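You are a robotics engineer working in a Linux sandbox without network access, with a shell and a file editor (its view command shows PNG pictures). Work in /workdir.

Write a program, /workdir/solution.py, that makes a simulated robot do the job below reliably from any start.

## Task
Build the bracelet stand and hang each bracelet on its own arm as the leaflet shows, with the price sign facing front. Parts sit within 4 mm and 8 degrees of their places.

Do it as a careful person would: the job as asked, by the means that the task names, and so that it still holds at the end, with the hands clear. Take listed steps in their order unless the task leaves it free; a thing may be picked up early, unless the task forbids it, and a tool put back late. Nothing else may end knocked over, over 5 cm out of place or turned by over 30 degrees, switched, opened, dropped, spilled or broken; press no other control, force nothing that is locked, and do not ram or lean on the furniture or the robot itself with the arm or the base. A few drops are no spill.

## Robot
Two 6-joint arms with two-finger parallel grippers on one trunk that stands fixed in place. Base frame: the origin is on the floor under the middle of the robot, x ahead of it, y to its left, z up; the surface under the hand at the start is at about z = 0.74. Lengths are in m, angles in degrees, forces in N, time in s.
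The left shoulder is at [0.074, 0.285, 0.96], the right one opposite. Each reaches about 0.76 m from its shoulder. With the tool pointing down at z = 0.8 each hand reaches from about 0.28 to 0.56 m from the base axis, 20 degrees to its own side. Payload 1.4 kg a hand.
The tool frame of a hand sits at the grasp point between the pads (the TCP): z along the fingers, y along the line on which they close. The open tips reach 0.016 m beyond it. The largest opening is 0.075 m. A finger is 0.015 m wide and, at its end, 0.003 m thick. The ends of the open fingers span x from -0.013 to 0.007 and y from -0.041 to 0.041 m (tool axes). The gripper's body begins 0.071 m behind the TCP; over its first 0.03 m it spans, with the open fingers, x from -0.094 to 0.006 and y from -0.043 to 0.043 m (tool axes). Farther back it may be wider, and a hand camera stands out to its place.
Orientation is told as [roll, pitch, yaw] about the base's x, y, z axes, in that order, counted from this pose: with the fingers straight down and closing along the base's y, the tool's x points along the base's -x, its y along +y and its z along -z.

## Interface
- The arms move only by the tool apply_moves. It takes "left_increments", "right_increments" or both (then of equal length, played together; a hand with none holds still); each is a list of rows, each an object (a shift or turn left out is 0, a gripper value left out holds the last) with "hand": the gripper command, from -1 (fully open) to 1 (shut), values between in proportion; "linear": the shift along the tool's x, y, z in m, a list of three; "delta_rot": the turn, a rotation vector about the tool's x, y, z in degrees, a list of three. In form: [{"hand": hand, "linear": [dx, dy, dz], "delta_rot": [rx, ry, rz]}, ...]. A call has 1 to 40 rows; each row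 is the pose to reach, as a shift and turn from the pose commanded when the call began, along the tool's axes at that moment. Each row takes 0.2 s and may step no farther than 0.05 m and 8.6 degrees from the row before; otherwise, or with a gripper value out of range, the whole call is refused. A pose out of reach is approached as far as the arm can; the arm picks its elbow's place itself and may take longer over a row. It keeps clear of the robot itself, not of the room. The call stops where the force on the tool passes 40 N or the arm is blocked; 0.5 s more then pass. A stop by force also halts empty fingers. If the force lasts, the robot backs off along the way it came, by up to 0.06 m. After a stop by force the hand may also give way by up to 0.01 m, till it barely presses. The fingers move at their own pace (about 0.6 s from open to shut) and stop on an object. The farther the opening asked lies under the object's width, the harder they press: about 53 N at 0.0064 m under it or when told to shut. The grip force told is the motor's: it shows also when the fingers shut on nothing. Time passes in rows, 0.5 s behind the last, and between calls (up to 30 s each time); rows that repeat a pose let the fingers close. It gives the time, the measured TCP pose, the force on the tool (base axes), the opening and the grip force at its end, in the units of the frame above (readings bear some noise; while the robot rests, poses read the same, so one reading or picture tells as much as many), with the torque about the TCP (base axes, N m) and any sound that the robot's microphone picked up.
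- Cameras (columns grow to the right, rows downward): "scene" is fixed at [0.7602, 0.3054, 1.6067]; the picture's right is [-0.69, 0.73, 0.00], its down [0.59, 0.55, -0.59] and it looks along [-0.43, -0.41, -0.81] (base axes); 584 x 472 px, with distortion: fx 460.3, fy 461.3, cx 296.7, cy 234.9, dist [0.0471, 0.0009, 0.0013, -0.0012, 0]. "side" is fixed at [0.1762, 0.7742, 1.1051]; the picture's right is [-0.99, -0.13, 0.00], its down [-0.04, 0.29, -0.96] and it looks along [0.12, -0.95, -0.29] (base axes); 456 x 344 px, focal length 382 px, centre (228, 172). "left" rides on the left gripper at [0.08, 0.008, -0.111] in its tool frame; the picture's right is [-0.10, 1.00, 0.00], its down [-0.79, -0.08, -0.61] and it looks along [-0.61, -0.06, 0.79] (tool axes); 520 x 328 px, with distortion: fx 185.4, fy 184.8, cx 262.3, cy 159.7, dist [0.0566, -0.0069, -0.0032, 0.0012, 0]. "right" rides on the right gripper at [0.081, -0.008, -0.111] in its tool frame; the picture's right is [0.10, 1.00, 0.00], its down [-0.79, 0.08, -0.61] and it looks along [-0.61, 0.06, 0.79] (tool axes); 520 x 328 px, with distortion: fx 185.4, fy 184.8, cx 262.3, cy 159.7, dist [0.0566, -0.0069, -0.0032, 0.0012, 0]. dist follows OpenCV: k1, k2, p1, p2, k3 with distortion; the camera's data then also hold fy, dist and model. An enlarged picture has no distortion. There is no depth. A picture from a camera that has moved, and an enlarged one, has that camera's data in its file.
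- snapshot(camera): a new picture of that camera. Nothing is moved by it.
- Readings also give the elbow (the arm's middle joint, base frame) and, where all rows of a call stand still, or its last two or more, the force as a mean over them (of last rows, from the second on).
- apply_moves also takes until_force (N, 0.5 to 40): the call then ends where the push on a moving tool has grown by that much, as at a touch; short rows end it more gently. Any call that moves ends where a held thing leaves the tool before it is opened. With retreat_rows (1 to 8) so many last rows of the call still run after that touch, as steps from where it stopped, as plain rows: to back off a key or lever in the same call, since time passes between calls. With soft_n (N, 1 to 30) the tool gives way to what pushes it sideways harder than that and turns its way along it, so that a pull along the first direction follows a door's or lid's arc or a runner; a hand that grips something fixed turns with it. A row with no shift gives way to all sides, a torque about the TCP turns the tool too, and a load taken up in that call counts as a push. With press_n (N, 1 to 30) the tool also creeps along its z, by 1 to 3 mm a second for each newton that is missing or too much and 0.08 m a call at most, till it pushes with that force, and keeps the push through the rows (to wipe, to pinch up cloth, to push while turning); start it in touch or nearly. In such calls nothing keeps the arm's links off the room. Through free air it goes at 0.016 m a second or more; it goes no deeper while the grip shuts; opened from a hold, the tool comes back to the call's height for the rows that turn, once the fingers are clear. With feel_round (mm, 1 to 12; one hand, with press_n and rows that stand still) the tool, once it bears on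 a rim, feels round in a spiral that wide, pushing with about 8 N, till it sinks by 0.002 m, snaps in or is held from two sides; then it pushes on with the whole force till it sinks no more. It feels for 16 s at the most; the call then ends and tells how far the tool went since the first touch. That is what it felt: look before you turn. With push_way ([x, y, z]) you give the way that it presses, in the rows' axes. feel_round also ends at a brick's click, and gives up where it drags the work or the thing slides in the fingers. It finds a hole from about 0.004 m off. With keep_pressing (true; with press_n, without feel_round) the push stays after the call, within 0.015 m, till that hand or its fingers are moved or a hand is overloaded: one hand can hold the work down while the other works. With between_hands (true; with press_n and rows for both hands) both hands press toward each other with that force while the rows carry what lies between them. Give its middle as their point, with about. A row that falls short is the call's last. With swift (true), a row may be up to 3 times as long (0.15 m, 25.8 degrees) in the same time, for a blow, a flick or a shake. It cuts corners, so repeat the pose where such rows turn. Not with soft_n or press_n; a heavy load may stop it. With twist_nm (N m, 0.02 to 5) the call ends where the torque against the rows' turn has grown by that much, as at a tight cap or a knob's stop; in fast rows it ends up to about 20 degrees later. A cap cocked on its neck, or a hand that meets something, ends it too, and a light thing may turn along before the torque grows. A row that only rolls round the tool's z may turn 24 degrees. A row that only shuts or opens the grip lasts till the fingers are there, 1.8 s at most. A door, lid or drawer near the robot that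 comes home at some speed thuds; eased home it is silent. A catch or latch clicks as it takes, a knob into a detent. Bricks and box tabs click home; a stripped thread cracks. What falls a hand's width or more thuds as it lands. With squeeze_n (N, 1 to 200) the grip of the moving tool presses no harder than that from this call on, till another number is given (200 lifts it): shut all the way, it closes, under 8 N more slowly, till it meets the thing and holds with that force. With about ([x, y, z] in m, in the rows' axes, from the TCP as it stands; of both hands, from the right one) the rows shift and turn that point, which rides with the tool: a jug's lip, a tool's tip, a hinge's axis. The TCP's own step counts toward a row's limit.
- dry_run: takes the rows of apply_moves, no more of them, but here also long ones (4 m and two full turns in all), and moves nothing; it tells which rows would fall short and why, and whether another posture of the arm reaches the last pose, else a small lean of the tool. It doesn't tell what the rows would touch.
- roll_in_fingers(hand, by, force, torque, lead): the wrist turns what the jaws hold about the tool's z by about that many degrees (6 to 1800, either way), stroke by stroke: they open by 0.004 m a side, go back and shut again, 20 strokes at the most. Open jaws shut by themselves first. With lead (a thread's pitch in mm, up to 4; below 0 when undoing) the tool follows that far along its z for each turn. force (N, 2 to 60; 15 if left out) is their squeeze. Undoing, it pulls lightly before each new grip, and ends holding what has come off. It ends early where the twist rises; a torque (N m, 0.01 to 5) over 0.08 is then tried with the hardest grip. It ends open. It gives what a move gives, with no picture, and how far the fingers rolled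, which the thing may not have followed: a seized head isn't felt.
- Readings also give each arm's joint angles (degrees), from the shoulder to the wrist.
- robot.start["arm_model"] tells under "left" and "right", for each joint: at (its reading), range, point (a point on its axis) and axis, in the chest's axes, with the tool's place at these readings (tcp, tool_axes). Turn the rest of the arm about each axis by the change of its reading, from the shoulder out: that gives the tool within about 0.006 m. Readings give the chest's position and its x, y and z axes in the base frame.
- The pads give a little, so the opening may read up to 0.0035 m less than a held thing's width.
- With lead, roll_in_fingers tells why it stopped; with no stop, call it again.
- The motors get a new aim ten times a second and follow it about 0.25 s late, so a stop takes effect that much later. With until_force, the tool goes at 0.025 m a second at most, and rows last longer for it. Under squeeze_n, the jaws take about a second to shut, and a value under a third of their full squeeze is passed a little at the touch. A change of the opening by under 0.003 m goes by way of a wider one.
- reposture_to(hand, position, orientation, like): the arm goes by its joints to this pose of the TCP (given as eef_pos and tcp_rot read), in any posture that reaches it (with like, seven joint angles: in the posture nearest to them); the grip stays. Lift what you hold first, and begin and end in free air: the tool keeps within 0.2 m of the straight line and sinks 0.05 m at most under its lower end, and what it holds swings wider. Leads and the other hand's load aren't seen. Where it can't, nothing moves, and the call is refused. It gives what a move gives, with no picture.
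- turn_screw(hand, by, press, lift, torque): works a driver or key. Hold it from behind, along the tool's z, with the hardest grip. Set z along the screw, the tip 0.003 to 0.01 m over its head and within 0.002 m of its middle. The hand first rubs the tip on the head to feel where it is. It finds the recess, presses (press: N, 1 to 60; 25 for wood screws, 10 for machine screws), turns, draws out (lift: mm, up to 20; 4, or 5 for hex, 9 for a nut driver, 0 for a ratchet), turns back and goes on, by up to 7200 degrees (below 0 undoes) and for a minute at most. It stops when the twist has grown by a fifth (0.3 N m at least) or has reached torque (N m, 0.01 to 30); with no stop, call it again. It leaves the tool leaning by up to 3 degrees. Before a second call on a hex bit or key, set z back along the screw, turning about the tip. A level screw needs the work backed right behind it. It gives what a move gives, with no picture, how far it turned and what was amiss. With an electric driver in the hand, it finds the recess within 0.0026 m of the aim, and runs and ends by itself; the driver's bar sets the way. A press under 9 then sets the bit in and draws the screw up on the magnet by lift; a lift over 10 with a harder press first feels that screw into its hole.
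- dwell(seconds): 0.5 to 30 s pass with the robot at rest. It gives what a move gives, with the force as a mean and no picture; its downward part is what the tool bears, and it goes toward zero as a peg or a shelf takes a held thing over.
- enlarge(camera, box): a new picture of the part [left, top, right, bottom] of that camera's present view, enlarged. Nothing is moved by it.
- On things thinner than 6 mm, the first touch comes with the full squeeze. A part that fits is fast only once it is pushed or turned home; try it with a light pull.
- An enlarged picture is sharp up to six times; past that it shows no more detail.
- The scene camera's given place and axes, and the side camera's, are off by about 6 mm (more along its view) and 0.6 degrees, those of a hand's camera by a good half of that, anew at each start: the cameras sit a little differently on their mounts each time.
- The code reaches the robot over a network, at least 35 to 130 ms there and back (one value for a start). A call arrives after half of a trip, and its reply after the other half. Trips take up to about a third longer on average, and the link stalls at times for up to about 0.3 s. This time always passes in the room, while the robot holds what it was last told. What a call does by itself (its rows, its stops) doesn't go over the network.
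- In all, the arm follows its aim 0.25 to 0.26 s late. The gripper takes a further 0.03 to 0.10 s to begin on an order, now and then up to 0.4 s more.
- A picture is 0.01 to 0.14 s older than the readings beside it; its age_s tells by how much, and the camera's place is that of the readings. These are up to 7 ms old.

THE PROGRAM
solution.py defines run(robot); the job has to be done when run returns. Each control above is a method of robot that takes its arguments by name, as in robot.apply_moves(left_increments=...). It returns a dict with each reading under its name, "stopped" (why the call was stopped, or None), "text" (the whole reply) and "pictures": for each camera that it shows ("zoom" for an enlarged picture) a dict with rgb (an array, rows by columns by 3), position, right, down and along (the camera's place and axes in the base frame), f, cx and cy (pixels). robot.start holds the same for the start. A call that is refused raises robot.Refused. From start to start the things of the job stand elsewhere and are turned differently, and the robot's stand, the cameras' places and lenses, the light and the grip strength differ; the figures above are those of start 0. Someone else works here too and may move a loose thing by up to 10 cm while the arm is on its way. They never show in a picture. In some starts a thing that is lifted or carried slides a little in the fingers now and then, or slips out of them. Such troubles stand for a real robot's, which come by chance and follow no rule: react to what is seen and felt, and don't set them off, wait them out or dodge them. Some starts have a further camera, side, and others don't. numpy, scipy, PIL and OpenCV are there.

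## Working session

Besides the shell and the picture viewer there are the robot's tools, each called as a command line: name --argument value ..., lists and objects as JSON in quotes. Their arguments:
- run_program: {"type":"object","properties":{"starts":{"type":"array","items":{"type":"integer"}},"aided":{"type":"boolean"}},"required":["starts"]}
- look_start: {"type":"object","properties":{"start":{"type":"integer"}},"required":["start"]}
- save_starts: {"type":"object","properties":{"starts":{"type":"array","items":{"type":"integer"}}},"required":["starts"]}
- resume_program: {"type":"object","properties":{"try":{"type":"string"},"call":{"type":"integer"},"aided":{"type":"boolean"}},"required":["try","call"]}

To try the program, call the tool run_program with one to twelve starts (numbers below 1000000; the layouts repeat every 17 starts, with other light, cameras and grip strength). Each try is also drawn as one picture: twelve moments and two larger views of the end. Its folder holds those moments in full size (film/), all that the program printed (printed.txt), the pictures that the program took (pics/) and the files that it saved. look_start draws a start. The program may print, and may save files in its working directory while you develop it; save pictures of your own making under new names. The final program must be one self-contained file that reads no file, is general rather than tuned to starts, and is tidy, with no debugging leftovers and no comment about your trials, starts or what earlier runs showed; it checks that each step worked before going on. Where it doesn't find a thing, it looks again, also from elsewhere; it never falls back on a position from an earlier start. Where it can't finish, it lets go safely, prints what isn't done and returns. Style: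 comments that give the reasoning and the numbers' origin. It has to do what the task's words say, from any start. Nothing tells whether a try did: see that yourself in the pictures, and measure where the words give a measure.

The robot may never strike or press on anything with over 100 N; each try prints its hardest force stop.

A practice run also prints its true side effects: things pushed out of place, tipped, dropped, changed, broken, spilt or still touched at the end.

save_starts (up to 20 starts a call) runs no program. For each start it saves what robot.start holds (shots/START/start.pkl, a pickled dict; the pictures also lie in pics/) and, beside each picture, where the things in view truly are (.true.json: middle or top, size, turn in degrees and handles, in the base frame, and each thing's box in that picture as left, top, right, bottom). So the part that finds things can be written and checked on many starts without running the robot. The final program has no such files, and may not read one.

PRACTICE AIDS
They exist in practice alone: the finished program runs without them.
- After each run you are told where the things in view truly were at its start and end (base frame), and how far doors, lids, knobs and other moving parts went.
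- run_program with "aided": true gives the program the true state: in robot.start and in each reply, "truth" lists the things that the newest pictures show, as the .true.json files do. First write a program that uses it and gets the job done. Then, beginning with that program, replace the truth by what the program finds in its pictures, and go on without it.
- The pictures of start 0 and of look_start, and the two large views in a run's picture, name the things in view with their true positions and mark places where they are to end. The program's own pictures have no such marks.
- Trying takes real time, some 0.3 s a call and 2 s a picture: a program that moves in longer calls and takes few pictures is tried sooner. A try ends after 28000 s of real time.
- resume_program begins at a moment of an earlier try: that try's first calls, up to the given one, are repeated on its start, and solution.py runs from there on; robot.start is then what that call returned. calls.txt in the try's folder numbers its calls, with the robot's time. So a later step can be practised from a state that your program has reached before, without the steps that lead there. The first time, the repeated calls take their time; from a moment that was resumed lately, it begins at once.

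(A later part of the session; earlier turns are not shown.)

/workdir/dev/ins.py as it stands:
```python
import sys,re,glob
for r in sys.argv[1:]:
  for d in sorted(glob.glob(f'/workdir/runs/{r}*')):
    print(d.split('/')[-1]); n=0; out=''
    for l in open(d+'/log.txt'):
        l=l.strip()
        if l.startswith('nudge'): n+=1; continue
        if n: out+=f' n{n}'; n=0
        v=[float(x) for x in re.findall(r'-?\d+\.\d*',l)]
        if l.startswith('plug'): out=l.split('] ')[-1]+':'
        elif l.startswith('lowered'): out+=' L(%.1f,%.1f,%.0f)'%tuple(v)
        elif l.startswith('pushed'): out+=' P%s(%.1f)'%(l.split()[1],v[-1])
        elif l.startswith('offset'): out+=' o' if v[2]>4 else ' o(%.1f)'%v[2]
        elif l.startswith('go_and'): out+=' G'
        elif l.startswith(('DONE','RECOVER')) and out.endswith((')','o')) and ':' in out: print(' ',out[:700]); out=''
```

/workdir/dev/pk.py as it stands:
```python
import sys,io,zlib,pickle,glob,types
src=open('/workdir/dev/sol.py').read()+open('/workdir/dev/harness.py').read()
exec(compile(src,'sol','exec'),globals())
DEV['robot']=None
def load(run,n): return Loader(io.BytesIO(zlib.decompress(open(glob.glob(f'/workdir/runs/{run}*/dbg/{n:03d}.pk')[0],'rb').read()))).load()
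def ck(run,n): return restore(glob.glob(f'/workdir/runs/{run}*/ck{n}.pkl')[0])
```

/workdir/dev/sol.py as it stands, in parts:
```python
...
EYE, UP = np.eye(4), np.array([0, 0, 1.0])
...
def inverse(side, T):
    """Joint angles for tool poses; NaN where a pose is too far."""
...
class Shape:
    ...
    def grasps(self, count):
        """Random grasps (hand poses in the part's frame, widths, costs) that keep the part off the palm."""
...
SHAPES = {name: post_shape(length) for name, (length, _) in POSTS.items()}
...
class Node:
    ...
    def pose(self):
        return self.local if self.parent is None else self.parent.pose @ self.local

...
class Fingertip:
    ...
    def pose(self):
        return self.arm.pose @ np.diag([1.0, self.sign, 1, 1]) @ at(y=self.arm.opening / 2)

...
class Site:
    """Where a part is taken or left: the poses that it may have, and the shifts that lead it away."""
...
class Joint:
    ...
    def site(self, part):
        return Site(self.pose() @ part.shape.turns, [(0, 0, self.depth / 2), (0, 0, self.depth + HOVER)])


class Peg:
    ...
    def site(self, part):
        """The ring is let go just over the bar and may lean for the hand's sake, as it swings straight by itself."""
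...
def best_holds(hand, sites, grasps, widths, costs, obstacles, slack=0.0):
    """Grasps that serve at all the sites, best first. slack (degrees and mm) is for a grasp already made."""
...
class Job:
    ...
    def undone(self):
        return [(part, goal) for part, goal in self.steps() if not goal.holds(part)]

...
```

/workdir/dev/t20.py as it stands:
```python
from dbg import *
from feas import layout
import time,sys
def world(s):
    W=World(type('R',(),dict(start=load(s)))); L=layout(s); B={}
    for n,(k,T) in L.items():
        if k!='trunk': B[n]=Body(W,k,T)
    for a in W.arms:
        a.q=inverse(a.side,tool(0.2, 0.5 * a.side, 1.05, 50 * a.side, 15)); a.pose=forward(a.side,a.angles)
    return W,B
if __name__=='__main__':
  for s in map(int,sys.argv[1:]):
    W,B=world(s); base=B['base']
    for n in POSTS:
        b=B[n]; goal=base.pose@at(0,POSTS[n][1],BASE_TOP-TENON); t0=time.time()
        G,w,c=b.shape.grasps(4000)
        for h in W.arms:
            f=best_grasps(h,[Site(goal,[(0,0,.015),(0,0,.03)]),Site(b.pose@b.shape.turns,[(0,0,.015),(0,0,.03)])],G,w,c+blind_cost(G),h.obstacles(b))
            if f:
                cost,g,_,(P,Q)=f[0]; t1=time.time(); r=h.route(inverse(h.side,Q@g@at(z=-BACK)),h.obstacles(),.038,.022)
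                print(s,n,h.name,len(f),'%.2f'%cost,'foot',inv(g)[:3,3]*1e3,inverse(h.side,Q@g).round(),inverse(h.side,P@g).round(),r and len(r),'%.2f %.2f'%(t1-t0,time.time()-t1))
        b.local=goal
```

run_program --starts '[17,18,19,22,23,24,25,26,27,28]'

```text
start 17: the program ran to its end; ended at 2130 s after 1055 calls; force stops 0; side effects: none; picture: runs/027_start17/film.png
truly, at the start (base frame, m): stand base middle [0.278, -0.158, 0.753], turned -104.0 degrees; short post middle [0.593, -0.492, 0.785], turned 150.0 degrees; linen bracelet bar middle [0.361, 0.088, 0.756], turned -60.0 degrees; medium post middle [0.394, -0.343, 0.818], turned -91.0 degrees; linen bracelet bar middle [0.381, 0.259, 0.756], turned -1.0 degrees; tall post middle [0.39, -0.483, 0.846], turned -91.0 degrees; linen bracelet bar middle [0.498, -0.082, 0.756], turned 93.0 degrees; red stone bracelet middle [0.231, -0.444, 0.786], turned -91.0 degrees; orange stone bracelet middle [0.228, 0.093, 0.786], turned -77.0 degrees; green stone bracelet middle [0.215, 0.146, 0.786], turned -77.0 degrees; black stone bracelet middle [0.232, -0.334, 0.786], turned -91.0 degrees; blue stone bracelet middle [0.232, -0.389, 0.786], turned -91.0 degrees; pink stone bracelet middle [0.241, 0.037, 0.786], turned -77.0 degrees; bracelet price sign middle [0.325, -0.372, 0.779], turned -91.0 degrees; ring cone middle [0.336, -0.548, 0.776], turned 177.0 degrees; bracelet holder middle [0.228, 0.091, 0.754], turned -77.0 degrees
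truly, at the end (base frame, m): stand base middle [0.31, -0.152, 0.753], turned -109.0 degrees; short post middle [0.267, -0.137, 0.793], turned -108.0 degrees; linen bracelet bar middle [0.267, -0.137, 0.836], turned -108.0 degrees; medium post middle [0.338, -0.161, 0.82], turned -109.0 degrees; linen bracelet bar middle [0.338, -0.162, 0.891], turned -109.0 degrees; tall post middle [0.409, -0.186, 0.848], turned -109.0 degrees; linen bracelet bar middle [0.409, -0.186, 0.946], turned 71.0 degrees; red stone bracelet middle [0.231, -0.443, 0.786], turned -91.0 degrees; orange stone bracelet middle [0.228, 0.093, 0.786], turned -77.0 degrees; green stone bracelet middle [0.215, 0.146, 0.786], turned -77.0 degrees; black stone bracelet middle [0.233, -0.335, 0.786], turned -91.0 degrees; blue stone bracelet middle [0.232, -0.392, 0.786], turned -91.0 degrees; pink stone bracelet middle [0.241, 0.037, 0.786], turned -77.0 degrees; bracelet price sign middle [0.325, -0.372, 0.779], turned -91.0 degrees; ring cone middle [0.206, -0.359, 0.758], turned -105.0 degrees; bracelet holder middle [0.232, -0.389, 0.754], turned -91.0 degrees
tall:37 medium:50 short:118 [c256 p74 right arm: pose out of reach] bar:29 bar:40 bar:34 [c528 p201 right arm: right hand out of reach, approached as far as the arm can] [c554 p212 the right arm would meet the robot's body] [c636 p237 the right arm would meet the robot's body] [c924 p397 the cone does not enter its joint] [c944 p397 the cone has slipped out of the fingers] [c992 p407 the cone is not in its place] [c1028 p409 no grasp brings the cone to its place] | calls 1055 cpu 465 real 2105

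start 18: the program ran to its end; ended at 2497 s after 1201 calls; force stops 0; side effects: w stand sign is still touched; picture: runs/027_start18/film.png
truly, at the start (base frame, m): stand base middle [0.476, 0.041, 0.753], turned 87.0 degrees; short post middle [0.292, -0.088, 0.785], turned 7.0 degrees; linen bracelet bar middle [0.465, 0.258, 0.756], turned -93.0 degrees; medium post middle [0.602, -0.174, 0.818], turned -75.0 degrees; linen bracelet bar middle [0.527, 0.256, 0.756], turned 93.0 degrees; tall post middle [0.638, -0.31, 0.846], turned -75.0 degrees; linen bracelet bar middle [0.606, 0.28, 0.756], turned -75.0 degrees; red stone bracelet middle [0.439, -0.23, 0.786], turned -78.0 degrees; orange stone bracelet middle [0.372, 0.323, 0.786], turned -77.0 degrees; green stone bracelet middle [0.359, 0.377, 0.786], turned -77.0 degrees; black stone bracelet middle [0.417, -0.122, 0.786], turned -78.0 degrees; blue stone bracelet middle [0.428, -0.176, 0.786], turned -78.0 degrees; pink stone bracelet middle [0.385, 0.267, 0.786], turned -77.0 degrees; bracelet price sign middle [0.544, -0.221, 0.779], turned -75.0 degrees; ring cone middle [0.28, -0.269, 0.776], turned 105.0 degrees; bracelet holder middle [0.372, 0.322, 0.754], turned -77.0 degrees
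truly, at the end (base frame, m): stand base middle [0.476, 0.041, 0.753], turned 87.0 degrees; short post middle [0.521, 0.038, 0.793], turned 86.0 degrees; linen bracelet bar middle [0.371, 0.048, 0.946], turned -94.0 degrees; medium post middle [0.446, 0.043, 0.82], turned -4.0 degrees; linen bracelet bar middle [0.446, 0.043, 0.891], turned 85.0 degrees; tall post middle [0.371, 0.047, 0.848], turned -4.0 degrees; linen bracelet bar middle [0.521, 0.038, 0.836], turned -94.0 degrees; red stone bracelet middle [0.439, -0.23, 0.786], turned -78.0 degrees; orange stone bracelet middle [0.372, 0.323, 0.786], turned -77.0 degrees; green stone bracelet middle [0.359, 0.377, 0.786], turned -77.0 degrees; black stone bracelet middle [0.417, -0.122, 0.786], turned -78.0 degrees; blue stone bracelet middle [0.428, -0.176, 0.786], turned -78.0 degrees; pink stone bracelet middle [0.385, 0.267, 0.786], turned -77.0 degrees; bracelet price sign middle [0.581, -0.011, 0.782], turned 86.0 degrees; ring cone middle [0.587, 0.089, 0.79], turned 114.0 degrees; bracelet holder middle [0.428, -0.177, 0.754], turned -78.0 degrees
cap
short:40 medium:175 [c266 p61 the rack was lifted with the tall post] [c451 p103 the tall post does not enter its joint] tall:21 bar:40 bar:46 bar:31 cone:71 [c959 p236 the sign does not enter its joint] | calls 1201 cpu 195 real 2240

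start 19: the program ran to its end; ended at 1688 s after 712 calls; force stops 0; side effects: none; picture: runs/027_start19/film.png
truly, at the start (base frame, m): stand base middle [0.311, -0.024, 0.753], turned -90.0 degrees; short post middle [0.347, -0.238, 0.785], turned -173.0 degrees; linen bracelet bar middle [0.398, 0.226, 0.756], turned -86.0 degrees; medium post middle [0.522, -0.231, 0.818], turned -93.0 degrees; linen bracelet bar middle [0.539, 0.028, 0.756], turned 93.0 degrees; tall post middle [0.514, -0.37, 0.846], turned -93.0 degrees; linen bracelet bar middle [0.471, 0.207, 0.756], turned 96.0 degrees; red stone bracelet middle [0.236, -0.369, 0.786], turned -78.0 degrees; orange stone bracelet middle [0.246, 0.222, 0.786], turned -89.0 degrees; green stone bracelet middle [0.245, 0.277, 0.786], turned -89.0 degrees; black stone bracelet middle [0.212, -0.261, 0.786], turned -78.0 degrees; blue stone bracelet middle [0.224, -0.315, 0.786], turned -78.0 degrees; pink stone bracelet middle [0.247, 0.165, 0.786], turned -89.0 degrees; bracelet price sign middle [0.452, -0.257, 0.779], turned -93.0 degrees; ring cone middle [0.596, -0.202, 0.776], turned 135.0 degrees; bracelet holder middle [0.246, 0.221, 0.754], turned -89.0 degrees
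truly, at the end (base frame, m): stand base middle [0.311, -0.024, 0.753], turned -90.0 degrees; short post middle [0.266, -0.024, 0.793], turned -91.0 degrees; linen bracelet bar middle [0.266, -0.024, 0.836], turned -91.0 degrees; medium post middle [0.341, -0.024, 0.82], turned -90.0 degrees; linen bracelet bar middle [0.416, -0.025, 0.946], turned 90.0 degrees; tall post middle [0.416, -0.025, 0.848], turned -90.0 degrees; linen bracelet bar middle [0.341, -0.024, 0.891], turned 89.0 degrees; red stone bracelet middle [0.267, 0.026, 0.824], turned -91.0 degrees; orange stone bracelet middle [0.266, -0.074, 0.824], turned -88.0 degrees; green stone bracelet middle [0.342, 0.035, 0.879], turned 99.0 degrees; black stone bracelet middle [0.341, -0.08, 0.879], turned -92.0 degrees; blue stone bracelet middle [0.417, 0.023, 0.934], turned -91.0 degrees; pink stone bracelet middle [0.416, -0.077, 0.934], turned -89.0 degrees; bracelet price sign middle [0.204, 0.021, 0.781], turned -91.0 degrees; ring cone middle [0.203, -0.079, 0.79], turned -102.0 degrees; bracelet holder middle [0.224, -0.316, 0.754], turned -78.0 degrees
tall:44 medium:37 short:35 bar:36 bar:42 bar:26 cone:39 sign:44 pink:27 blue:30 black:22 [c454 p159 the green is not in its place] [c485 p159 no grasp brings the green to its place] [c520 p159 no grasp brings the green to its place] [c575 p169 the green is not in its place] green:30 orange:26 red:27 | calls 712 cpu 161 real 1506

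start 22: the program ran to its end; ended at 1466 s after 599 calls; force stops 0; side effects: none; picture: runs/027_start22/film.png
truly, at the start (base frame, m): stand base middle [0.476, -0.159, 0.753], turned -83.0 degrees; short post middle [0.46, -0.317, 0.785], turned -179.0 degrees; linen bracelet bar middle [0.45, 0.086, 0.756], turned -97.0 degrees; medium post middle [0.59, -0.361, 0.818], turned -86.0 degrees; linen bracelet bar middle [0.534, 0.106, 0.756], turned -88.0 degrees; tall post middle [0.601, -0.501, 0.846], turned -86.0 degrees; linen bracelet bar middle [0.617, 0.105, 0.756], turned -89.0 degrees; red stone bracelet middle [0.353, -0.43, 0.786], turned -108.0 degrees; orange stone bracelet middle [0.336, 0.08, 0.786], turned -70.0 degrees; green stone bracelet middle [0.317, 0.132, 0.786], turned -70.0 degrees; black stone bracelet middle [0.386, -0.326, 0.786], turned -108.0 degrees; blue stone bracelet middle [0.37, -0.378, 0.786], turned -108.0 degrees; pink stone bracelet middle [0.356, 0.026, 0.786], turned -70.0 degrees; bracelet price sign middle [0.525, -0.396, 0.779], turned -86.0 degrees; ring cone middle [0.635, -0.418, 0.776], turned 85.0 degrees; bracelet holder middle [0.369, -0.379, 0.754], turned -108.0 degrees
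truly, at the end (base frame, m): stand base middle [0.476, -0.159, 0.753], turned -83.0 degrees; short post middle [0.432, -0.164, 0.793], turned -173.0 degrees; linen bracelet bar middle [0.432, -0.164, 0.836], turned -83.0 degrees; medium post middle [0.506, -0.155, 0.82], turned -83.0 degrees; linen bracelet bar middle [0.506, -0.155, 0.891], turned -83.0 degrees; tall post middle [0.58, -0.146, 0.848], turned -83.0 degrees; linen bracelet bar middle [0.58, -0.146, 0.946], turned -83.0 degrees; red stone bracelet middle [0.426, -0.113, 0.824], turned -83.0 degrees; orange stone bracelet middle [0.438, -0.218, 0.824], turned -84.0 degrees; green stone bracelet middle [0.5, -0.105, 0.879], turned -82.0 degrees; black stone bracelet middle [0.512, -0.206, 0.879], turned -83.0 degrees; blue stone bracelet middle [0.574, -0.096, 0.934], turned -82.0 degrees; pink stone bracelet middle [0.587, -0.197, 0.934], turned -81.0 degrees; bracelet price sign middle [0.364, -0.128, 0.781], turned -83.0 degrees; ring cone middle [0.376, -0.227, 0.79], turned 47.0 degrees; bracelet holder middle [0.369, -0.379, 0.754], turned -108.0 degrees
tall:47 [c102 p22 the rack was lifted with the medium post] medium:43 short:37 bar:40 bar:28 [c283 p80 the bar is not in its place] bar:56 cone:37 sign:30 pink:24 blue:22 black:22 [c513 p156 right arm: pose out of reach] green:13 orange:22 red:22 | calls 599 cpu 98 real 1277

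start 23: the program ran to its end; ended at 1361 s after 641 calls; force stops 0; side effects: none; picture: runs/027_start23/film.png
truly, at the start (base frame, m): stand base middle [0.317, -0.001, 0.753], turned -89.0 degrees; short post middle [0.324, -0.32, 0.785], turned -62.0 degrees; linen bracelet bar middle [0.56, 0.147, 0.756], turned 92.0 degrees; medium post middle [0.628, -0.179, 0.818], turned -112.0 degrees; linen bracelet bar middle [0.353, 0.204, 0.756], turned -82.0 degrees; tall post middle [0.575, -0.309, 0.846], turned -112.0 degrees; linen bracelet bar middle [0.503, 0.147, 0.756], turned -91.0 degrees; red stone bracelet middle [0.216, -0.279, 0.786], turned -101.0 degrees; orange stone bracelet middle [0.24, 0.239, 0.786], turned -90.0 degrees; green stone bracelet middle [0.24, 0.294, 0.786], turned -90.0 degrees; black stone bracelet middle [0.237, -0.171, 0.786], turned -101.0 degrees; blue stone bracelet middle [0.226, -0.225, 0.786], turned -101.0 degrees; pink stone bracelet middle [0.241, 0.181, 0.786], turned -90.0 degrees; bracelet price sign middle [0.553, -0.181, 0.779], turned -112.0 degrees; ring cone middle [0.551, -0.098, 0.776], turned -109.0 degrees; bracelet holder middle [0.24, 0.238, 0.754], turned -90.0 degrees
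truly, at the end (base frame, m): stand base middle [0.317, -0.001, 0.753], turned -89.0 degrees; short post middle [0.272, -0.002, 0.793], turned 91.0 degrees; linen bracelet bar middle [0.422, 0.0, 0.946], turned 91.0 degrees; medium post middle [0.347, -0.001, 0.82], turned -89.0 degrees; linen bracelet bar middle [0.272, -0.002, 0.836], turned 91.0 degrees; tall post middle [0.422, 0.0, 0.848], turned -89.0 degrees; linen bracelet bar middle [0.347, -0.001, 0.891], turned -89.0 degrees; red stone bracelet middle [0.271, 0.052, 0.824], turned -89.0 degrees; orange stone bracelet middle [0.273, -0.053, 0.824], turned -90.0 degrees; green stone bracelet middle [0.346, 0.05, 0.879], turned -89.0 degrees; black stone bracelet middle [0.348, -0.054, 0.879], turned -89.0 degrees; blue stone bracelet middle [0.421, 0.052, 0.934], turned -91.0 degrees; pink stone bracelet middle [0.423, -0.051, 0.934], turned -89.0 degrees; bracelet price sign middle [0.208, 0.042, 0.781], turned -89.0 degrees; ring cone middle [0.209, -0.058, 0.79], turned -125.0 degrees; bracelet holder middle [0.24, 0.237, 0.754], turned -90.0 degrees
tall:31 medium:38 short:40 bar:43 bar:46 bar:47 cone:67 [c428 p136 the right arm would meet the robot's body] sign:37 pink:26 blue:24 black:24 green:22 orange:23 red:28 | calls 641 cpu 112 real 1317

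start 24: the program ran to its end; ended at 803 s after 321 calls; force stops 0; side effects: none; picture: runs/027_start24/film.png
truly, at the start (base frame, m): stand base middle [0.506, -0.15, 0.753], turned -96.0 degrees; short post middle [0.55, -0.567, 0.785], turned 143.0 degrees; linen bracelet bar middle [0.547, 0.079, 0.756], turned -74.0 degrees; medium post middle [0.644, -0.33, 0.818], turned -97.0 degrees; linen bracelet bar middle [0.342, 0.185, 0.756], turned 84.0 degrees; tall post middle [0.627, -0.469, 0.846], turned -97.0 degrees; linen bracelet bar middle [0.686, 0.097, 0.756], turned 71.0 degrees; red stone bracelet middle [0.455, -0.428, 0.786], turned -80.0 degrees; orange stone bracelet middle [0.427, 0.101, 0.786], turned -92.0 degrees; green stone bracelet middle [0.429, 0.156, 0.786], turned -92.0 degrees; black stone bracelet middle [0.436, -0.319, 0.786], turned -80.0 degrees; blue stone bracelet middle [0.445, -0.374, 0.786], turned -80.0 degrees; pink stone bracelet middle [0.425, 0.044, 0.786], turned -92.0 degrees; bracelet price sign middle [0.573, -0.351, 0.779], turned -97.0 degrees; ring cone middle [0.448, -0.498, 0.776], turned -129.0 degrees; bracelet holder middle [0.446, -0.375, 0.754], turned -80.0 degrees
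truly, at the end (base frame, m): stand base middle [0.506, -0.15, 0.753], turned -96.0 degrees; short post middle [0.461, -0.145, 0.793], turned 174.0 degrees; linen bracelet bar middle [0.547, 0.079, 0.756], turned -74.0 degrees; medium post middle [0.535, -0.153, 0.82], turned -96.0 degrees; linen bracelet bar middle [0.342, 0.185, 0.756], turned 84.0 degrees; tall post middle [0.61, -0.161, 0.848], turned -96.0 degrees; linen bracelet bar middle [0.686, 0.097, 0.756], turned 71.0 degrees; red stone bracelet middle [0.455, -0.428, 0.786], turned -80.0 degrees; orange stone bracelet middle [0.427, 0.101, 0.786], turned -92.0 degrees; green stone bracelet middle [0.429, 0.156, 0.786], turned -92.0 degrees; black stone bracelet middle [0.436, -0.319, 0.786], turned -80.0 degrees; blue stone bracelet middle [0.445, -0.374, 0.786], turned -80.0 degrees; pink stone bracelet middle [0.425, 0.044, 0.786], turned -92.0 degrees; bracelet price sign middle [0.573, -0.351, 0.779], turned -97.0 degrees; ring cone middle [0.448, -0.498, 0.776], turned -129.0 degrees; bracelet holder middle [0.446, -0.375, 0.754], turned -80.0 degrees
tall:52 medium:43 short:30 [c162 p46 no grasp brings the bar to its place] [c162 p46 no grasp brings the bar to its place] [c189 p46 no grasp brings the bar to its place] [c219 p46 no grasp brings the bar to its place] [c246 p46 no grasp brings the bar to its place] [c276 p46 no grasp brings the bar to its place] [c298 p46 no grasp brings the bar to its place] | calls 321 cpu 55 real 669

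start 25: the program ran to its end; ended at 1292 s after 543 calls; force stops 0; side effects: none; picture: runs/027_start25/film.png
truly, at the start (base frame, m): stand base middle [0.466, -0.098, 0.753], turned -88.0 degrees; short post middle [0.725, -0.495, 0.785], turned 77.0 degrees; linen bracelet bar middle [0.452, 0.151, 0.756], turned -96.0 degrees; medium post middle [0.536, -0.337, 0.818], turned -79.0 degrees; linen bracelet bar middle [0.529, 0.113, 0.756], turned -80.0 degrees; tall post middle [0.562, -0.475, 0.846], turned -79.0 degrees; linen bracelet bar middle [0.606, 0.169, 0.756], turned 85.0 degrees; red stone bracelet middle [0.361, -0.369, 0.786], turned -96.0 degrees; orange stone bracelet middle [0.352, 0.178, 0.786], turned -91.0 degrees; green stone bracelet middle [0.352, 0.233, 0.786], turned -91.0 degrees; black stone bracelet middle [0.374, -0.26, 0.786], turned -96.0 degrees; blue stone bracelet middle [0.368, -0.315, 0.786], turned -96.0 degrees; pink stone bracelet middle [0.351, 0.12, 0.786], turned -91.0 degrees; bracelet price sign middle [0.475, -0.379, 0.779], turned -79.0 degrees; ring cone middle [0.652, -0.372, 0.776], turned -80.0 degrees; bracelet holder middle [0.352, 0.176, 0.754], turned -91.0 degrees
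truly, at the end (base frame, m): stand base middle [0.466, -0.098, 0.753], turned -88.0 degrees; short post middle [0.421, -0.099, 0.793], turned 92.0 degrees; linen bracelet bar middle [0.42, -0.099, 0.836], turned -88.0 degrees; medium post middle [0.496, -0.097, 0.82], turned -87.0 degrees; linen bracelet bar middle [0.496, -0.097, 0.891], turned -86.0 degrees; tall post middle [0.571, -0.095, 0.848], turned -88.0 degrees; linen bracelet bar middle [0.571, -0.094, 0.946], turned 92.0 degrees; red stone bracelet middle [0.419, -0.05, 0.824], turned -89.0 degrees; orange stone bracelet middle [0.422, -0.149, 0.824], turned -88.0 degrees; green stone bracelet middle [0.492, -0.044, 0.879], turned -88.0 degrees; black stone bracelet middle [0.499, -0.148, 0.879], turned -87.0 degrees; blue stone bracelet middle [0.569, -0.046, 0.934], turned -89.0 degrees; pink stone bracelet middle [0.573, -0.147, 0.934], turned -88.0 degrees; bracelet price sign middle [0.356, -0.057, 0.781], turned -88.0 degrees; ring cone middle [0.359, -0.156, 0.79], turned -46.0 degrees; bracelet holder middle [0.367, -0.316, 0.754], turned -96.0 degrees
tall:37 medium:37 short:35 [c183 p52 left arm: pose out of reach] bar:52 bar:31 bar:43 cone:36 sign:34 pink:23 blue:22 black:21 green:27 orange:23 red:24 | calls 543 cpu 100 real 1199

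start 26: the program ran to its end; ended at 1830 s after 727 calls; force stops 0; side effects: none; picture: runs/027_start26/film.png
truly, at the start (base frame, m): stand base middle [0.388, -0.011, 0.753], turned -79.0 degrees; short post middle [0.426, -0.277, 0.785], turned 124.0 degrees; linen bracelet bar middle [0.426, 0.267, 0.756], turned -93.0 degrees; medium post middle [0.604, -0.212, 0.818], turned -108.0 degrees; linen bracelet bar middle [0.497, 0.271, 0.756], turned -101.0 degrees; tall post middle [0.561, -0.345, 0.846], turned -108.0 degrees; linen bracelet bar middle [0.591, 0.128, 0.756], turned 79.0 degrees; red stone bracelet middle [0.307, -0.32, 0.786], turned -69.0 degrees; orange stone bracelet middle [0.331, 0.227, 0.786], turned -96.0 degrees; green stone bracelet middle [0.337, 0.282, 0.786], turned -96.0 degrees; black stone bracelet middle [0.267, -0.217, 0.786], turned -69.0 degrees; blue stone bracelet middle [0.287, -0.269, 0.786], turned -69.0 degrees; pink stone bracelet middle [0.325, 0.17, 0.786], turned -96.0 degrees; bracelet price sign middle [0.53, -0.219, 0.779], turned -108.0 degrees; ring cone middle [0.394, -0.374, 0.776], turned -26.0 degrees; bracelet holder middle [0.331, 0.226, 0.754], turned -96.0 degrees
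truly, at the end (base frame, m): stand base middle [0.388, -0.011, 0.753], turned -79.0 degrees; short post middle [0.344, -0.019, 0.793], turned 101.0 degrees; linen bracelet bar middle [0.344, -0.019, 0.836], turned 101.0 degrees; medium post middle [0.418, -0.005, 0.82], turned -79.0 degrees; linen bracelet bar middle [0.418, -0.005, 0.891], turned 101.0 degrees; tall post middle [0.491, 0.009, 0.848], turned -79.0 degrees; linen bracelet bar middle [0.491, 0.01, 0.946], turned 102.0 degrees; red stone bracelet middle [0.335, 0.032, 0.824], turned -79.0 degrees; orange stone bracelet middle [0.353, -0.067, 0.824], turned -79.0 degrees; green stone bracelet middle [0.408, 0.048, 0.879], turned 101.0 degrees; black stone bracelet middle [0.429, -0.06, 0.879], turned -80.0 degrees; blue stone bracelet middle [0.481, 0.062, 0.934], turned -77.0 degrees; pink stone bracelet middle [0.502, -0.042, 0.934], turned -78.0 degrees; bracelet price sign middle [0.274, 0.012, 0.781], turned -79.0 degrees; ring cone middle [0.293, -0.085, 0.79], turned -10.0 degrees; bracelet holder middle [0.288, -0.27, 0.754], turned -69.0 degrees
[c50 p3 the rack was lifted with the tall post] tall:38 medium:37 short:29 bar:33 bar:35 bar:35 cone:38 sign:40 [c389 p124 left arm: pose out of reach] pink:12 blue:24 black:23 green:23 orange:26 red:23 [c547 p179 no grasp brings the green to its place] [c547 p179 no grasp brings the green to its place] [c586 p185 the green is not in its place] [c626 p192 the green is not in its place] green:44 | calls 727 cpu 178 real 1636

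start 27: the program ran to its end; ended at 1139 s after 476 calls; force stops 0; side effects: none; picture: runs/027_start27/film.png
truly, at the start (base frame, m): stand base middle [0.423, -0.02, 0.753], turned -86.0 degrees; short post middle [0.25, -0.251, 0.785], turned -147.0 degrees; linen bracelet bar middle [0.397, 0.253, 0.756], turned -84.0 degrees; medium post middle [0.54, -0.275, 0.818], turned -113.0 degrees; linen bracelet bar middle [0.466, 0.242, 0.756], turned -84.0 degrees; tall post middle [0.485, -0.404, 0.846], turned -113.0 degrees; linen bracelet bar middle [0.552, 0.208, 0.756], turned 70.0 degrees; red stone bracelet middle [0.325, -0.304, 0.786], turned -89.0 degrees; orange stone bracelet middle [0.28, 0.235, 0.786], turned -98.0 degrees; green stone bracelet middle [0.288, 0.289, 0.786], turned -98.0 degrees; black stone bracelet middle [0.324, -0.194, 0.786], turned -89.0 degrees; blue stone bracelet middle [0.325, -0.249, 0.786], turned -89.0 degrees; pink stone bracelet middle [0.272, 0.178, 0.786], turned -98.0 degrees; bracelet price sign middle [0.466, -0.276, 0.779], turned -113.0 degrees; ring cone middle [0.441, -0.231, 0.776], turned 105.0 degrees; bracelet holder middle [0.28, 0.233, 0.754], turned -98.0 degrees
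truly, at the end (base frame, m): stand base middle [0.423, -0.02, 0.753], turned -86.0 degrees; short post middle [0.378, -0.023, 0.793], turned 4.0 degrees; linen bracelet bar middle [0.378, -0.024, 0.836], turned 95.0 degrees; medium post middle [0.453, -0.018, 0.82], turned -85.0 degrees; linen bracelet bar middle [0.453, -0.018, 0.891], turned -85.0 degrees; tall post middle [0.527, -0.012, 0.848], turned -86.0 degrees; linen bracelet bar middle [0.528, -0.012, 0.946], turned 94.0 degrees; red stone bracelet middle [0.325, -0.304, 0.786], turned -89.0 degrees; orange stone bracelet middle [0.28, 0.235, 0.786], turned -98.0 degrees; green stone bracelet middle [0.288, 0.289, 0.786], turned -98.0 degrees; black stone bracelet middle [0.324, -0.194, 0.786], turned -89.0 degrees; blue stone bracelet middle [0.325, -0.249, 0.786], turned -89.0 degrees; pink stone bracelet middle [0.272, 0.178, 0.786], turned -98.0 degrees; bracelet price sign middle [0.466, -0.276, 0.779], turned -113.0 degrees; ring cone middle [0.319, -0.083, 0.79], turned 138.0 degrees; bracelet holder middle [0.325, -0.251, 0.754], turned -89.0 degrees
tall:39 medium:36 short:40 bar:41 bar:34 bar:38 cone:35 [c312 p98 no grasp brings the sign to its place] [c312 p98 no grasp brings the sign to its place] [c339 p98 no grasp brings the sign to its place] [c371 p98 no grasp brings the sign to its place] [c398 p98 no grasp brings the sign to its place] [c423 p98 no grasp brings the sign to its place] [c451 p98 no grasp brings the sign to its place] | calls 476 cpu 81 real 929

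start 28: the program ran to its end; ended at 1364 s after 586 calls; force stops 0; side effects: none; picture: runs/027_start28/film.png
truly, at the start (base frame, m): stand base middle [0.467, -0.113, 0.753], turned 82.0 degrees; short post middle [0.477, -0.401, 0.785], turned -10.0 degrees; linen bracelet bar middle [0.339, 0.211, 0.756], turned -89.0 degrees; medium post middle [0.613, -0.311, 0.818], turned -73.0 degrees; linen bracelet bar middle [0.539, 0.147, 0.756], turned -93.0 degrees; tall post middle [0.654, -0.445, 0.846], turned -73.0 degrees; linen bracelet bar middle [0.623, 0.129, 0.756], turned 94.0 degrees; red stone bracelet middle [0.346, -0.413, 0.786], turned -91.0 degrees; orange stone bracelet middle [0.448, 0.187, 0.786], turned -94.0 degrees; green stone bracelet middle [0.452, 0.242, 0.786], turned -94.0 degrees; black stone bracelet middle [0.349, -0.303, 0.786], turned -91.0 degrees; blue stone bracelet middle [0.348, -0.358, 0.786], turned -91.0 degrees; pink stone bracelet middle [0.443, 0.129, 0.786], turned -94.0 degrees; bracelet price sign middle [0.556, -0.359, 0.779], turned -73.0 degrees; ring cone middle [0.443, -0.28, 0.776], turned 98.0 degrees; bracelet holder middle [0.348, -0.359, 0.754], turned -91.0 degrees
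truly, at the end (base frame, m): stand base middle [0.467, -0.113, 0.753], turned 82.0 degrees; short post middle [0.511, -0.119, 0.793], turned -8.0 degrees; linen bracelet bar middle [0.363, -0.098, 0.946], turned -98.0 degrees; medium post middle [0.437, -0.109, 0.82], turned -97.0 degrees; linen bracelet bar middle [0.437, -0.109, 0.891], turned -96.0 degrees; tall post middle [0.363, -0.098, 0.848], turned -98.0 degrees; linen bracelet bar middle [0.511, -0.12, 0.836], turned 81.0 degrees; red stone bracelet middle [0.503, -0.171, 0.824], turned -98.0 degrees; orange stone bracelet middle [0.519, -0.07, 0.824], turned -104.0 degrees; green stone bracelet middle [0.431, -0.166, 0.879], turned 118.0 degrees; black stone bracelet middle [0.442, -0.061, 0.879], turned -95.0 degrees; blue stone bracelet middle [0.356, -0.151, 0.934], turned -96.0 degrees; pink stone bracelet middle [0.37, -0.047, 0.934], turned -97.0 degrees; bracelet price sign middle [0.567, -0.173, 0.781], turned 82.0 degrees; ring cone middle [0.582, -0.074, 0.79], turned 168.0 degrees; bracelet holder middle [0.348, -0.359, 0.754], turned -91.0 degrees
short:28 medium:35 tall:66 bar:26 bar:48 bar:40 cone:38 sign:56 pink:22 blue:23 orange:36 [c476 p171 right arm: pose out of reach] [c491 p177 right arm: pose out of reach] black:13 green:39 | calls 586 cpu 144 real 1348
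```

```bash
cd /workdir; sort -k2 -n /tmp/mon.txt | tail -n 2; python dev/ins.py 027 | cut -c1-330 | head -120
```

```text
027_start17
  tall post: G o n1 n1 o n1 n1 L(-0.2,0.1,15) P0(0.1) o(0.7)
  medium post: G o n1 n1 n1 L(-1.4,-0.2,17) o n1 n1 n1 n1 n1 n1 o n1 n1 L(-0.4,-0.7,13) P0(0.0) o(0.5)
  short post: G G o n1 n1 n1 n1 n1 n1 G G o n1 n1 n1 n1 L(-2.0,0.9,18) G G o n1 n1 n1 n1 n1 L(-1.7,0.6,18) G G o n1 n1 n1 n1 n1 o L(-1.2,0.4,17) o n1 n1 n1 n1 n1 n1 n1 n1 n1 o n1 n1 n1 n1 n1 n1 n1 n1 L(0.3,0.3,14) P0(0.3) o(0.1)
  bar: G o n1 n1 L(0.7,-0.9,13) P0(0.3) o(-0.1)
  bar: G o n1 n1 n1 n1 n1 n1 o n1 L(0.0,-0.2,17) P0(0.8) o(-0.4)
  bar: o n1 n1 o n1 n1 n1 n1 n1 L(1.8,-0.9,13) P0(-0.8) o(-0.9)
  cone: G o n1 n1 n1 n1 n1 n1 n1 n1 o n1 n1 n1 n1 L(-1.2,-0.8,11) o n1 n1 L(-1.1,0.0,11) o n1 n1 n1 n1 n1 n1 o n1 n1 n1 n1 L(-2.3,0.7,12) o n1 n1 n1 n1 n1 n1 n1 n1 n1 o L(-1.5,-0.1,12) o n1 n1 n1 L(-1.4,0.2,11)
  cone: G G o n1 n1 n1 n1 n1 n1 n1 n1 n1 n1 n1 n1 o n1 n1 n1 n1 n1 L(-2.0,-0.8,11)
  cone: G o n1 n1 n1 n1 n1 n1 L(-1.4,0.2,11) o n1 n1 n1 n1 n1 L(-1.7,0.4,11) o n1 n1 n1 L(-1.7,0.2,12) o n1 n1 n1 n1 n1 o n1 n1 L(-1.3,1.1,11) o n1 n1 n1 n1 n1 n1 n1 o n1 L(-1.0,-0.3,11) o n1 n1 n1 L(-2.5,0.4,11) o n1 o L(-0.2,1.2,11) o n1 n1 n1 n1 L(-2.6,0.5,11) o n1 n1 n1 n1 n1 n1 n1 n1 n1 o n1 L(-0.5,-0.6,11) o n1 L(-0.1,-0.3
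027_start18
  short post: o n6 o L(0.1,-0.3,18) o n3 o L(-0.6,0.4,16) P0(-0.2) o(1.0)
  medium post: o n8 L(0.1,0.0,17) o n4 o n1 L(-0.7,-0.2,17) o n4 o L(-0.4,-0.2,16) o n10 L(0.1,-0.0,18) o n7 o n2 L(-0.6,0.2,17) o n5 o L(-0.9,-1.8,18) o n3 o L(0.4,-0.3,17) o n2 o n6 L(-0.1,3.0,18) o n4 L(0.1,-0.1,17) o n4 L(1.5,0.0,18) o n6 o n3 L(0.6,-1.3,18) o n7 o n6 L(0.8,0.6,17) P0(0.8) G o(0.7)
  tall post: G o n7 o n3 L(1.7,-1.3,22) o n6 L(1.0,-1.4,21) o n3 L(1.1,-1.5,21) o n8 o n1 L(0.2,-0.6,19) o n7 L(0.3,-0.8,20) o n8 L(-0.1,-2.6,22) o n1 L(1.8,-2.8,22) o n10 L(0.9,-1.6,22) o n4 o L(0.9,-0.5,21) o n3 L(0.8,-2.7,22) o n5 L(3.2,-1.9,23) o n2 L(2.0,-2.0,23)
  tall post: o n1 L(-0.4,-0.2,15) P0(1.1) P4(0.6) G o(0.6)
  bar: G G o n4 G G o n2 L(0.7,0.4,13) P0(-0.5) o(-1.9)
  bar: G G o n6 o n7 L(1.0,0.5,14) P0(1.4) P4(-0.7) o(-0.8)
  bar: G o n2 L(0.6,0.5,13) P0(0.9) o(0.6)
  cone: G G o n3 G o n11 L(1.8,4.9,12) o n1 L(-0.4,-2.9,15) o n10 L(-0.2,1.2,9) P0(-0.1) o(0.6)
  sign: o n12 o n10 L(2.7,1.2,9) o n4 o n12 L(3.0,-0.3,10) o n9 o n6 L(1.2,-2.6,12) o n12 o n10 L(1.2,-2.6,11) o n8 o n3 L(2.1,-5.1,21) o n5 o n7 L(-0.4,-1.8,10) o n12 o n4 L(-1.2,2.8,9) o n5 o n6 L(0.5,0.2,10) o n12 o n6 L(2.1,-2.9,13) G o n6 o n4 L(0.7,1.5,8) o n3 o n12 L(0.7,0.0,8) o n2 o n6 L(-0.7,1.0,11)
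027_start19
  tall post: o n7 o n9 L(-0.0,-0.7,16) P0(0.5) o(1.0)
  medium post: o n7 o L(-0.0,-0.3,17) P0(0.1) G o(0.3)
  short post: G o n3 o n2 L(0.1,-0.3,15) P0(0.1) o(0.1)
  bar: G o n1 o n1 L(0.3,0.2,14) P0(0.4) o(0.4)
  bar: G o n1 o n5 L(1.1,-0.8,17) P0(0.2) o(-0.2)
  bar: o n1 L(-0.4,-1.0,14) P0(0.4) o(-0.5)
  cone: G o n1 o L(0.9,-0.7,9) P0(-0.1) o(-0.0)
  sign: G G o n2 L(0.8,-0.5,8) P0(-0.6) o(-0.5)
027_start22
  tall post: G o n8 o n3 L(0.0,-0.0,17) P0(-0.3) o(0.9)
  medium post: o n1 o n11 L(-0.2,0.1,17) P0(-0.0) G o(0.4)
  short post: o n6 o L(0.0,0.1,17) P0(0.1) G o(0.0)
  bar: G o L(-0.6,-0.6,18) o n8 L(-0.2,-0.3,16) P0(0.1) o(-1.0)
  bar: G o n1 L(-0.7,0.3,16) P0(-0.4) o(-0.3)
  bar: G o n12 L(-0.5,-0.4,17) o n7 o n1 L(-0.4,-0.3,18) P0(0.8) o(0.6)
  cone: o n7 o n2 L(-0.9,0.1,11) P0(-0.1) o(-0.0)
  sign: G o n2 o n2 L(0.4,-0.8,6) P0(0.1) o(-0.1)
027_start23
  tall post: o n5 L(0.5,-0.5,16) P0(0.2) o(0.5)
  medium post: o n2 o n4 L(0.4,-0.1,17) P0(0.1) G o(0.4)
  short post: o n7 o n7 L(0.2,-0.1,17) P0(0.2) o(-0.0)
  bar: G o n2 o n3 L(1.0,-0.4,14) P0(0.8) o(0.8)
  bar: G o n2 L(0.1,0.2,19) o n2 o L(-0.9,-0.9,12) P0(-0.1) G o(0.3)
  bar: G o n7 o n8 L(-1.1,-1.2,12) P0(0.8) o(0.3)
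  cone: G o n1 o n10 L(0.2,-0.1,8) P0(0.2) o(0.1)
  sign: o n1 n1 n1 n1 n1 n1 n1 n1 o n1 L(-0.6,0.4,10) o n1 n1 n1 n1 n1 n1 L(-0.4,-0.2,10) o n1 n1 n1 n1 L(-0.1,0.0,10)
  sign: o n1 n1 n1 n1 n1 n1 n1 n1 o L(0.2,-0.1,9) P0(0.2) o(0.1)
027_start24
  tall post: G G o n7 L(0.2,-0.2,18) o n2 o L(0.1,-0.2,17) P0(-0.1) o(-0.6)
  medium post: o n9 o n4 L(0.4,-0.1,17) P0(0.4) o(0.8)
  short post: o n5 L(1.4,-3.7,18) P0(0.1) o(0.0)
027_start25
  tall post: o n5 o n2 L(-0.3,-0.0,18) P0(0.9) o(1.5)
  medium post: o n3 o n5 L(0.3,-0.3,16) P0(0.5) o(-0.2)
  short post: o n6 o n3 L(-1.2,0.4,16) P0(-0.4) o(0.5)
  bar: G o n7 o n1 L(-0.2,0.8,18)
  bar: G o n7 o n12 L(0.7,-0.3,11) P0(-0.3) o(-0.2)
  bar: G o n1 L(-0.2,0.8,18) P0(1.1) P4(0.2) o(-0.1)
  bar: G o n3 o n7 L(-1.1,-1.1,11) P0(1.6) P4(1.1) P8(0.7) o(0.4)
  cone: o n3 o n3 L(0.2,-0.5,10) P0(-0.3) o(-0.2)
  sign: o n4 o n3 L(0.5,-0.4,8) P0(-0.6) o(-0.8)
027_start26
  tall post: o n6 o n5 L(0.4,-0.1,17) P0(0.8) o(-0.1)
  medium post: o n11 o L(0.3,-0.5,14) P0(0.0) o(0.7)
  short post: o n2 o L(0.1,-0.3,16) P0(-0.1) o(0.6)
  bar: G o n4 L(-0.5,-0.9,12) P0(0.7) o(0.0)
  bar: G o n2 o L(-0.6,-0.5,15) P0(0.6) o(0.3)
  bar: G o n5 o L(0.7,-0.2,17) P0(-0.1) o(-0.3)
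  cone: o n2 o n6 L(0.7,-0.5,11) P0(-1.1) o(-0.4)
  sign: G o n1 o n1 L(-0.4,-0.1,10) o n2 L(0.8,-0.7,6) P0(0.0) o(-0.3)
027_start27
  tall post: o n10 o L(-0.4,-0.6,17) P0(0.5) o(0.8)
  medium post: o n4 o n2 L(0.1,-0.5,16) P0(-0.2) G o(0.3)
  short post: G o n7 o L(-0.2,0.1,15) P0(-0.3) o(0.3)
  bar: G o n1 o n8 L(-1.4,-0.8,11) P0(1.4) P4(0.2) o(-0.1)
  bar: G o n5 L(-0.7,-1.1,14) P0(0.8) o(0.5)
  bar: o n4 o n6 L(0.4,0.6,17) P0(0.1) o(-0.2)
  cone: o n3 o n1 L(0.4,-0.1,8) P0(0.2) o(0.1)
027_start28
  short post: o n3 L(0.3,0.2,17) P0(0.6) o(0.8)
  medium post: o n6 o L(0.5,0.2,18) P0(1.5) P4(1.9) P8(1.5) o(0.8)
  tall post: G o n7 o n7 L(0.5,0.1,18) o n4 o n3 L(0.7,0.3,18) P0(0.1) o(0.2)
  bar: o L(0.1,0.4,17) P0(-0.1) o(-0.3)
  bar: o n11 o n12 L(1.3,3.0,14) P0(-0.6) o(-0.0)
  bar: G G o n2 o L(-0.7,0.3,13) P0(0.5) o(0.9)
  cone: o n3 o n5 L(-0.2,-0.6,12) P0(0.9) o(-0.5)
  sign: G G o n5 G o n4 L(0.3,-0.2,9) o n2 o n1 L(-0.9,0.7,7) P0(0.2) o(0.7)sort: cannot read: /tmp/mon.txt: No such file or directory
```

```bash
cd /workdir; grep -h -E "along" runs/027*/log.txt | tr '\n' ' '; echo; for s in 17 18 19 22 23 24 25 26 27 28; do echo "$s: $(grep -h hardship runs/027_start$s/log.txt | tr '\n' ' ' | cut -c1-300)"; done
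```

```text
   along 0.87 0.90    along 0.81 0.80    along 0.77 0.81    along 0.75 0.97    along 0.79 0.52    along 0.84 0.96    along 0.85 0.79    along 0.75 0.68    along 0.60 0.83    along 0.78 0.86    along 0.78 0.95    along 0.77 0.77    along 0.00 0.07    along 0.77 0.84    along 0.96 0.35    along 0.71 0.75    along 0.36 0.96    along 0.80 0.93    along 0.81 0.97    along 0.81 0.89    along 0.87 0.84    along 0.83 0.55    along 0.00 0.06 
17:    hardship 20    hardship [array([-0., -0.,  0.]), array([0., 0., 0.]), array([0., 0., 0.])] [20, np.float64(3.1094355372941376), 20]    hardship 6.759683167979323    hardship [array([-0., -0.,  0.]), array([0., 0., 0.])] [20, np.float64(6.346219271068836)] 
18:    hardship 5.157545671954533    hardship [array([-0., -0.,  0.]), array([ 0., -0.,  0.]), array([0., 0., 0.])] [np.float64(4.486780310880835), np.float64(4.845388701327256), np.float64(5.201960775396564)] 
19:    hardship 1.9558800431515633 
22:    hardship 1.3338644536863336 
23:    hardship 2.3952081205653073 
24:    hardship 1.3636696616764552 
25:    hardship 1.3262338495034764 
26:    hardship 1.2942757488500396 
27:    hardship 1.3321671651800708 
28:    hardship 4.997470613629047 
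```

```bash
cd /workdir; ls runs/027_start27/*.pkl runs/027_start24/*.pkl | tr '\n' ' '; cat dev/t23.py; cat > dev/t41.py <<'EOF'
from pk import *
job,*m=ck(sys.argv[1],int(sys.argv[2])); part,goal=job.undone()[0]; W=job.world
print(part.kind,part.pose[:3,3]*1e3,part.parent and part.parent.kind, part.pose[:3,:3])
for b in W.bodies: print('  ',b.kind,b.pose[:3,3]*1e3,end='')
print()
obstacles = [(SHAPES["trunk"], EYE)] + [(b.shape, b.pose) for b in W.bodies if b is not part]
here=Site(part.pose, [(0, 0, 0.015), (0, 0, 0.032)]); there=goal.site(part)
G=part.shape.grasps(int(sys.argv[3]) if len(sys.argv)>3 else 4000)
for h in W.arms:
    for name,s in (('here',[here]),('there',[there]),('both',[here,there])):
        f=best_holds(h,s,*G,obstacles); f0=best_holds(h,s,*G,[])
        print(h.name,name,len(f),['%.1f'%x.cost for x in f[:5]],'free',len(f0),['%.1f'%x.cost for x in f0[:3]], inverse(h.side,f[0].poses[0]@f[0].grasp) if f else '')
EOF
cd dev; export OMP_NUM_THREADS=1 OPENBLAS_NUM_THREADS=1; python t41.py 027_start27 312; python t41.py 027_start24 162
```

```text
runs/027_start24/ck132.pkl runs/027_start24/ck162.pkl runs/027_start24/ck189.pkl runs/027_start24/ck219.pkl runs/027_start24/ck246.pkl runs/027_start24/ck276.pkl runs/027_start24/ck298.pkl runs/027_start24/ck321.pkl runs/027_start24/ck37.pkl runs/027_start24/ck89.pkl runs/027_start27/ck124.pkl runs/027_start27/ck164.pkl runs/027_start27/ck205.pkl runs/027_start27/ck239.pkl runs/027_start27/ck277.pkl runs/027_start27/ck312.pkl runs/027_start27/ck339.pkl runs/027_start27/ck371.pkl runs/027_start27/ck398.pkl runs/027_start27/ck423.pkl runs/027_start27/ck451.pkl runs/027_start27/ck476.pkl runs/027_start27/ck49.pkl runs/027_start27/ck88.pkl from t20 import *
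def study(s,shift=0):
    W,B=world(s); base=B['base']; base.local=base.local@at(y=shift); out=[]; t0=time.time()
    def do(n,goal):
        b=B[n]; t=time.time()
        try:
            H=plan(b,goal); d=time.time()-t
            if len(H)>1 or H[0].cost>2 or d>6: out.append(f"{n}:{'>'.join(h.hand.name[0]+'%.1f'%h.cost for h in H)}"+(' %.0fs'%d)*(d>6))
        except Trouble as e: out.append(n+':NONE')
        b.local=goal.parent.pose@goal.seat
    posts=sorted(POSTS,key=lambda n:-(base.pose@at(y=POSTS[n][1]))[0,3])
    for n in posts: do(n,Joint(base,at(0,POSTS[n][1],BASE_TOP-TENON),TENON,0))
    bars=dict(zip(posts,sorted([n for n in B if n.startswith('bar')],key=lambda n:-B[n].pose[0,3])))
    for n in posts: do(bars[n],Joint(B[n],at(z=POSTS[n][0]-TENON+BAR_HALF),TENON,0,at(z=-BAR_HALF)))
    do('cone',Joint(base,at(*CONE_HOLE,BASE_TOP-.012),.012,0)); do('sign',Joint(base,at(*SIGN_SLOT,BASE_TOP-.01),.01,0))
    R=list(BRACELETS); R=R[:2]+sorted(R[2:],key=lambda c:posts.index(BRACELETS[c][0]))
    for c in R: do(c,Peg(B[bars[BRACELETS[c][0]]],BRACELETS[c][1]))
    print(s,shift,' '.join(out),'| %.0fs'%(time.time()-t0),flush=True)
if __name__=='__main__':
    for a in sys.argv[1:]:
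        s,_,sh=a.partition(':'); study(int(s),float(sh or 0))
sign [771.2 473.6 740. ] None [[ 1.  -0.2  0. ]
 [ 0.2  1.  -0. ]
 [-0.   0.   1. ]]
   base [425.6 -30.6 739.8]   rack [ 505.2 -358.8  739.8]   tall post [530.2 -25.9 747.4]   medium post [455.2 -29.1 748. ]   leaflet [637.9 227.9 740.1]   carton [ 808.8 -454.3  739.9]   bar [532.2 -25.5 945.6]   bar [456.6 -28.9 890.9]   bar [380.9 -32.6 836.6]   pink [279.7 169.9 786. ]   blue [ 320.8 -257.8  785.1]   black [ 321.7 -202.6  785.8]   green [296.8 282.6 786. ]   orange [287.5 227.5 785.3]   red [ 319.1 -313.4  785.6]   sign [771.2 473.6 740. ]   short post [380.1 -32.4 748.5]   cone [319.4 -90.5 755.5]   slot [278.  170.7 740. ]   slot [ 321.4 -254.6  740. ]   slot [ 322.  -198.8  740. ]   slot [294.6 283.7 740. ]   slot [284.9 228.6 740. ]   slot [ 320.2 -309.7  740. ]
left here 0 [] free 4 ['2.3', '2.5', '5.1'] 
left there 113 ['0.6', '0.7', '0.7', '0.7', '0.7'] free 93 ['0.0', '0.0', '0.0'] [-47.6  31.  106.   32.6   9.1  38.9]
left both 0 [] free 4 ['2.3', '2.5', '5.1'] 
right here 0 [] free 0 [] 
right there 81 ['0.4', '0.4', '0.4', '0.5', '0.6'] free 97 ['0.0', '0.0', '0.0'] [ 51.2  36.8  96.3  38.7  -7.8 -40.8]
right both 0 [] free 0 [] 
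bar [689.1 101.6 756.5] None [[-0.3  0.9 -0. ]
 [-0.9 -0.3  0. ]
 [ 0.   0.   1. ]]
   base [ 509.8 -147.3  740. ]   rack [ 642.4 -397.7  739.5]   tall post [ 613.7 -157.2  747. ]   medium post [ 539.1 -150.1  748.2]   leaflet [769.5  96.6 740. ]   carton [ 917.8 -546.   740.1]   bar [550.   83.1 756.5]   bar [689.1 101.6 756.5]   bar [342.7 185.8 756.5]   pink [426.2  45.6 785.9]   blue [ 447.6 -370.2  786.2]   black [ 440.  -319.8  785.8]   green [429.4 159.1 785.7]   orange [427.6 103.5 785.9]   red [ 464.4 -425.7  786.2]   sign [ 579.3 -349.   752.4]   short post [ 464.1 -142.8  748.3]   cone [ 455.7 -495.5  740. ]   slot [426.1  45.6 740. ]   slot [ 447.6 -370.7  740. ]   slot [ 440.2 -320.1  740. ]   slot [429.8 159.1 740. ]   slot [427.9 103.4 740. ]   slot [ 464.4 -426.5  740. ]
left here 0 [] free 0 [] 
left there 94 ['1.4', '1.4', '1.4', '1.4', '1.4'] free 100 ['1.1', '1.3', '1.3'] [-35.1  51.9  69.3 -10.   21.2  74.7]
left both 0 [] free 0 [] 
right here 0 [] free 0 [] 
right there 100 ['1.3', '1.3', '1.4', '1.4', '1.4'] free 100 ['1.1', '1.2', '1.2'] [ 24.5  39.3  71.2  28.5  10.  -67.3]
right both 0 [] free 0 [] 
```

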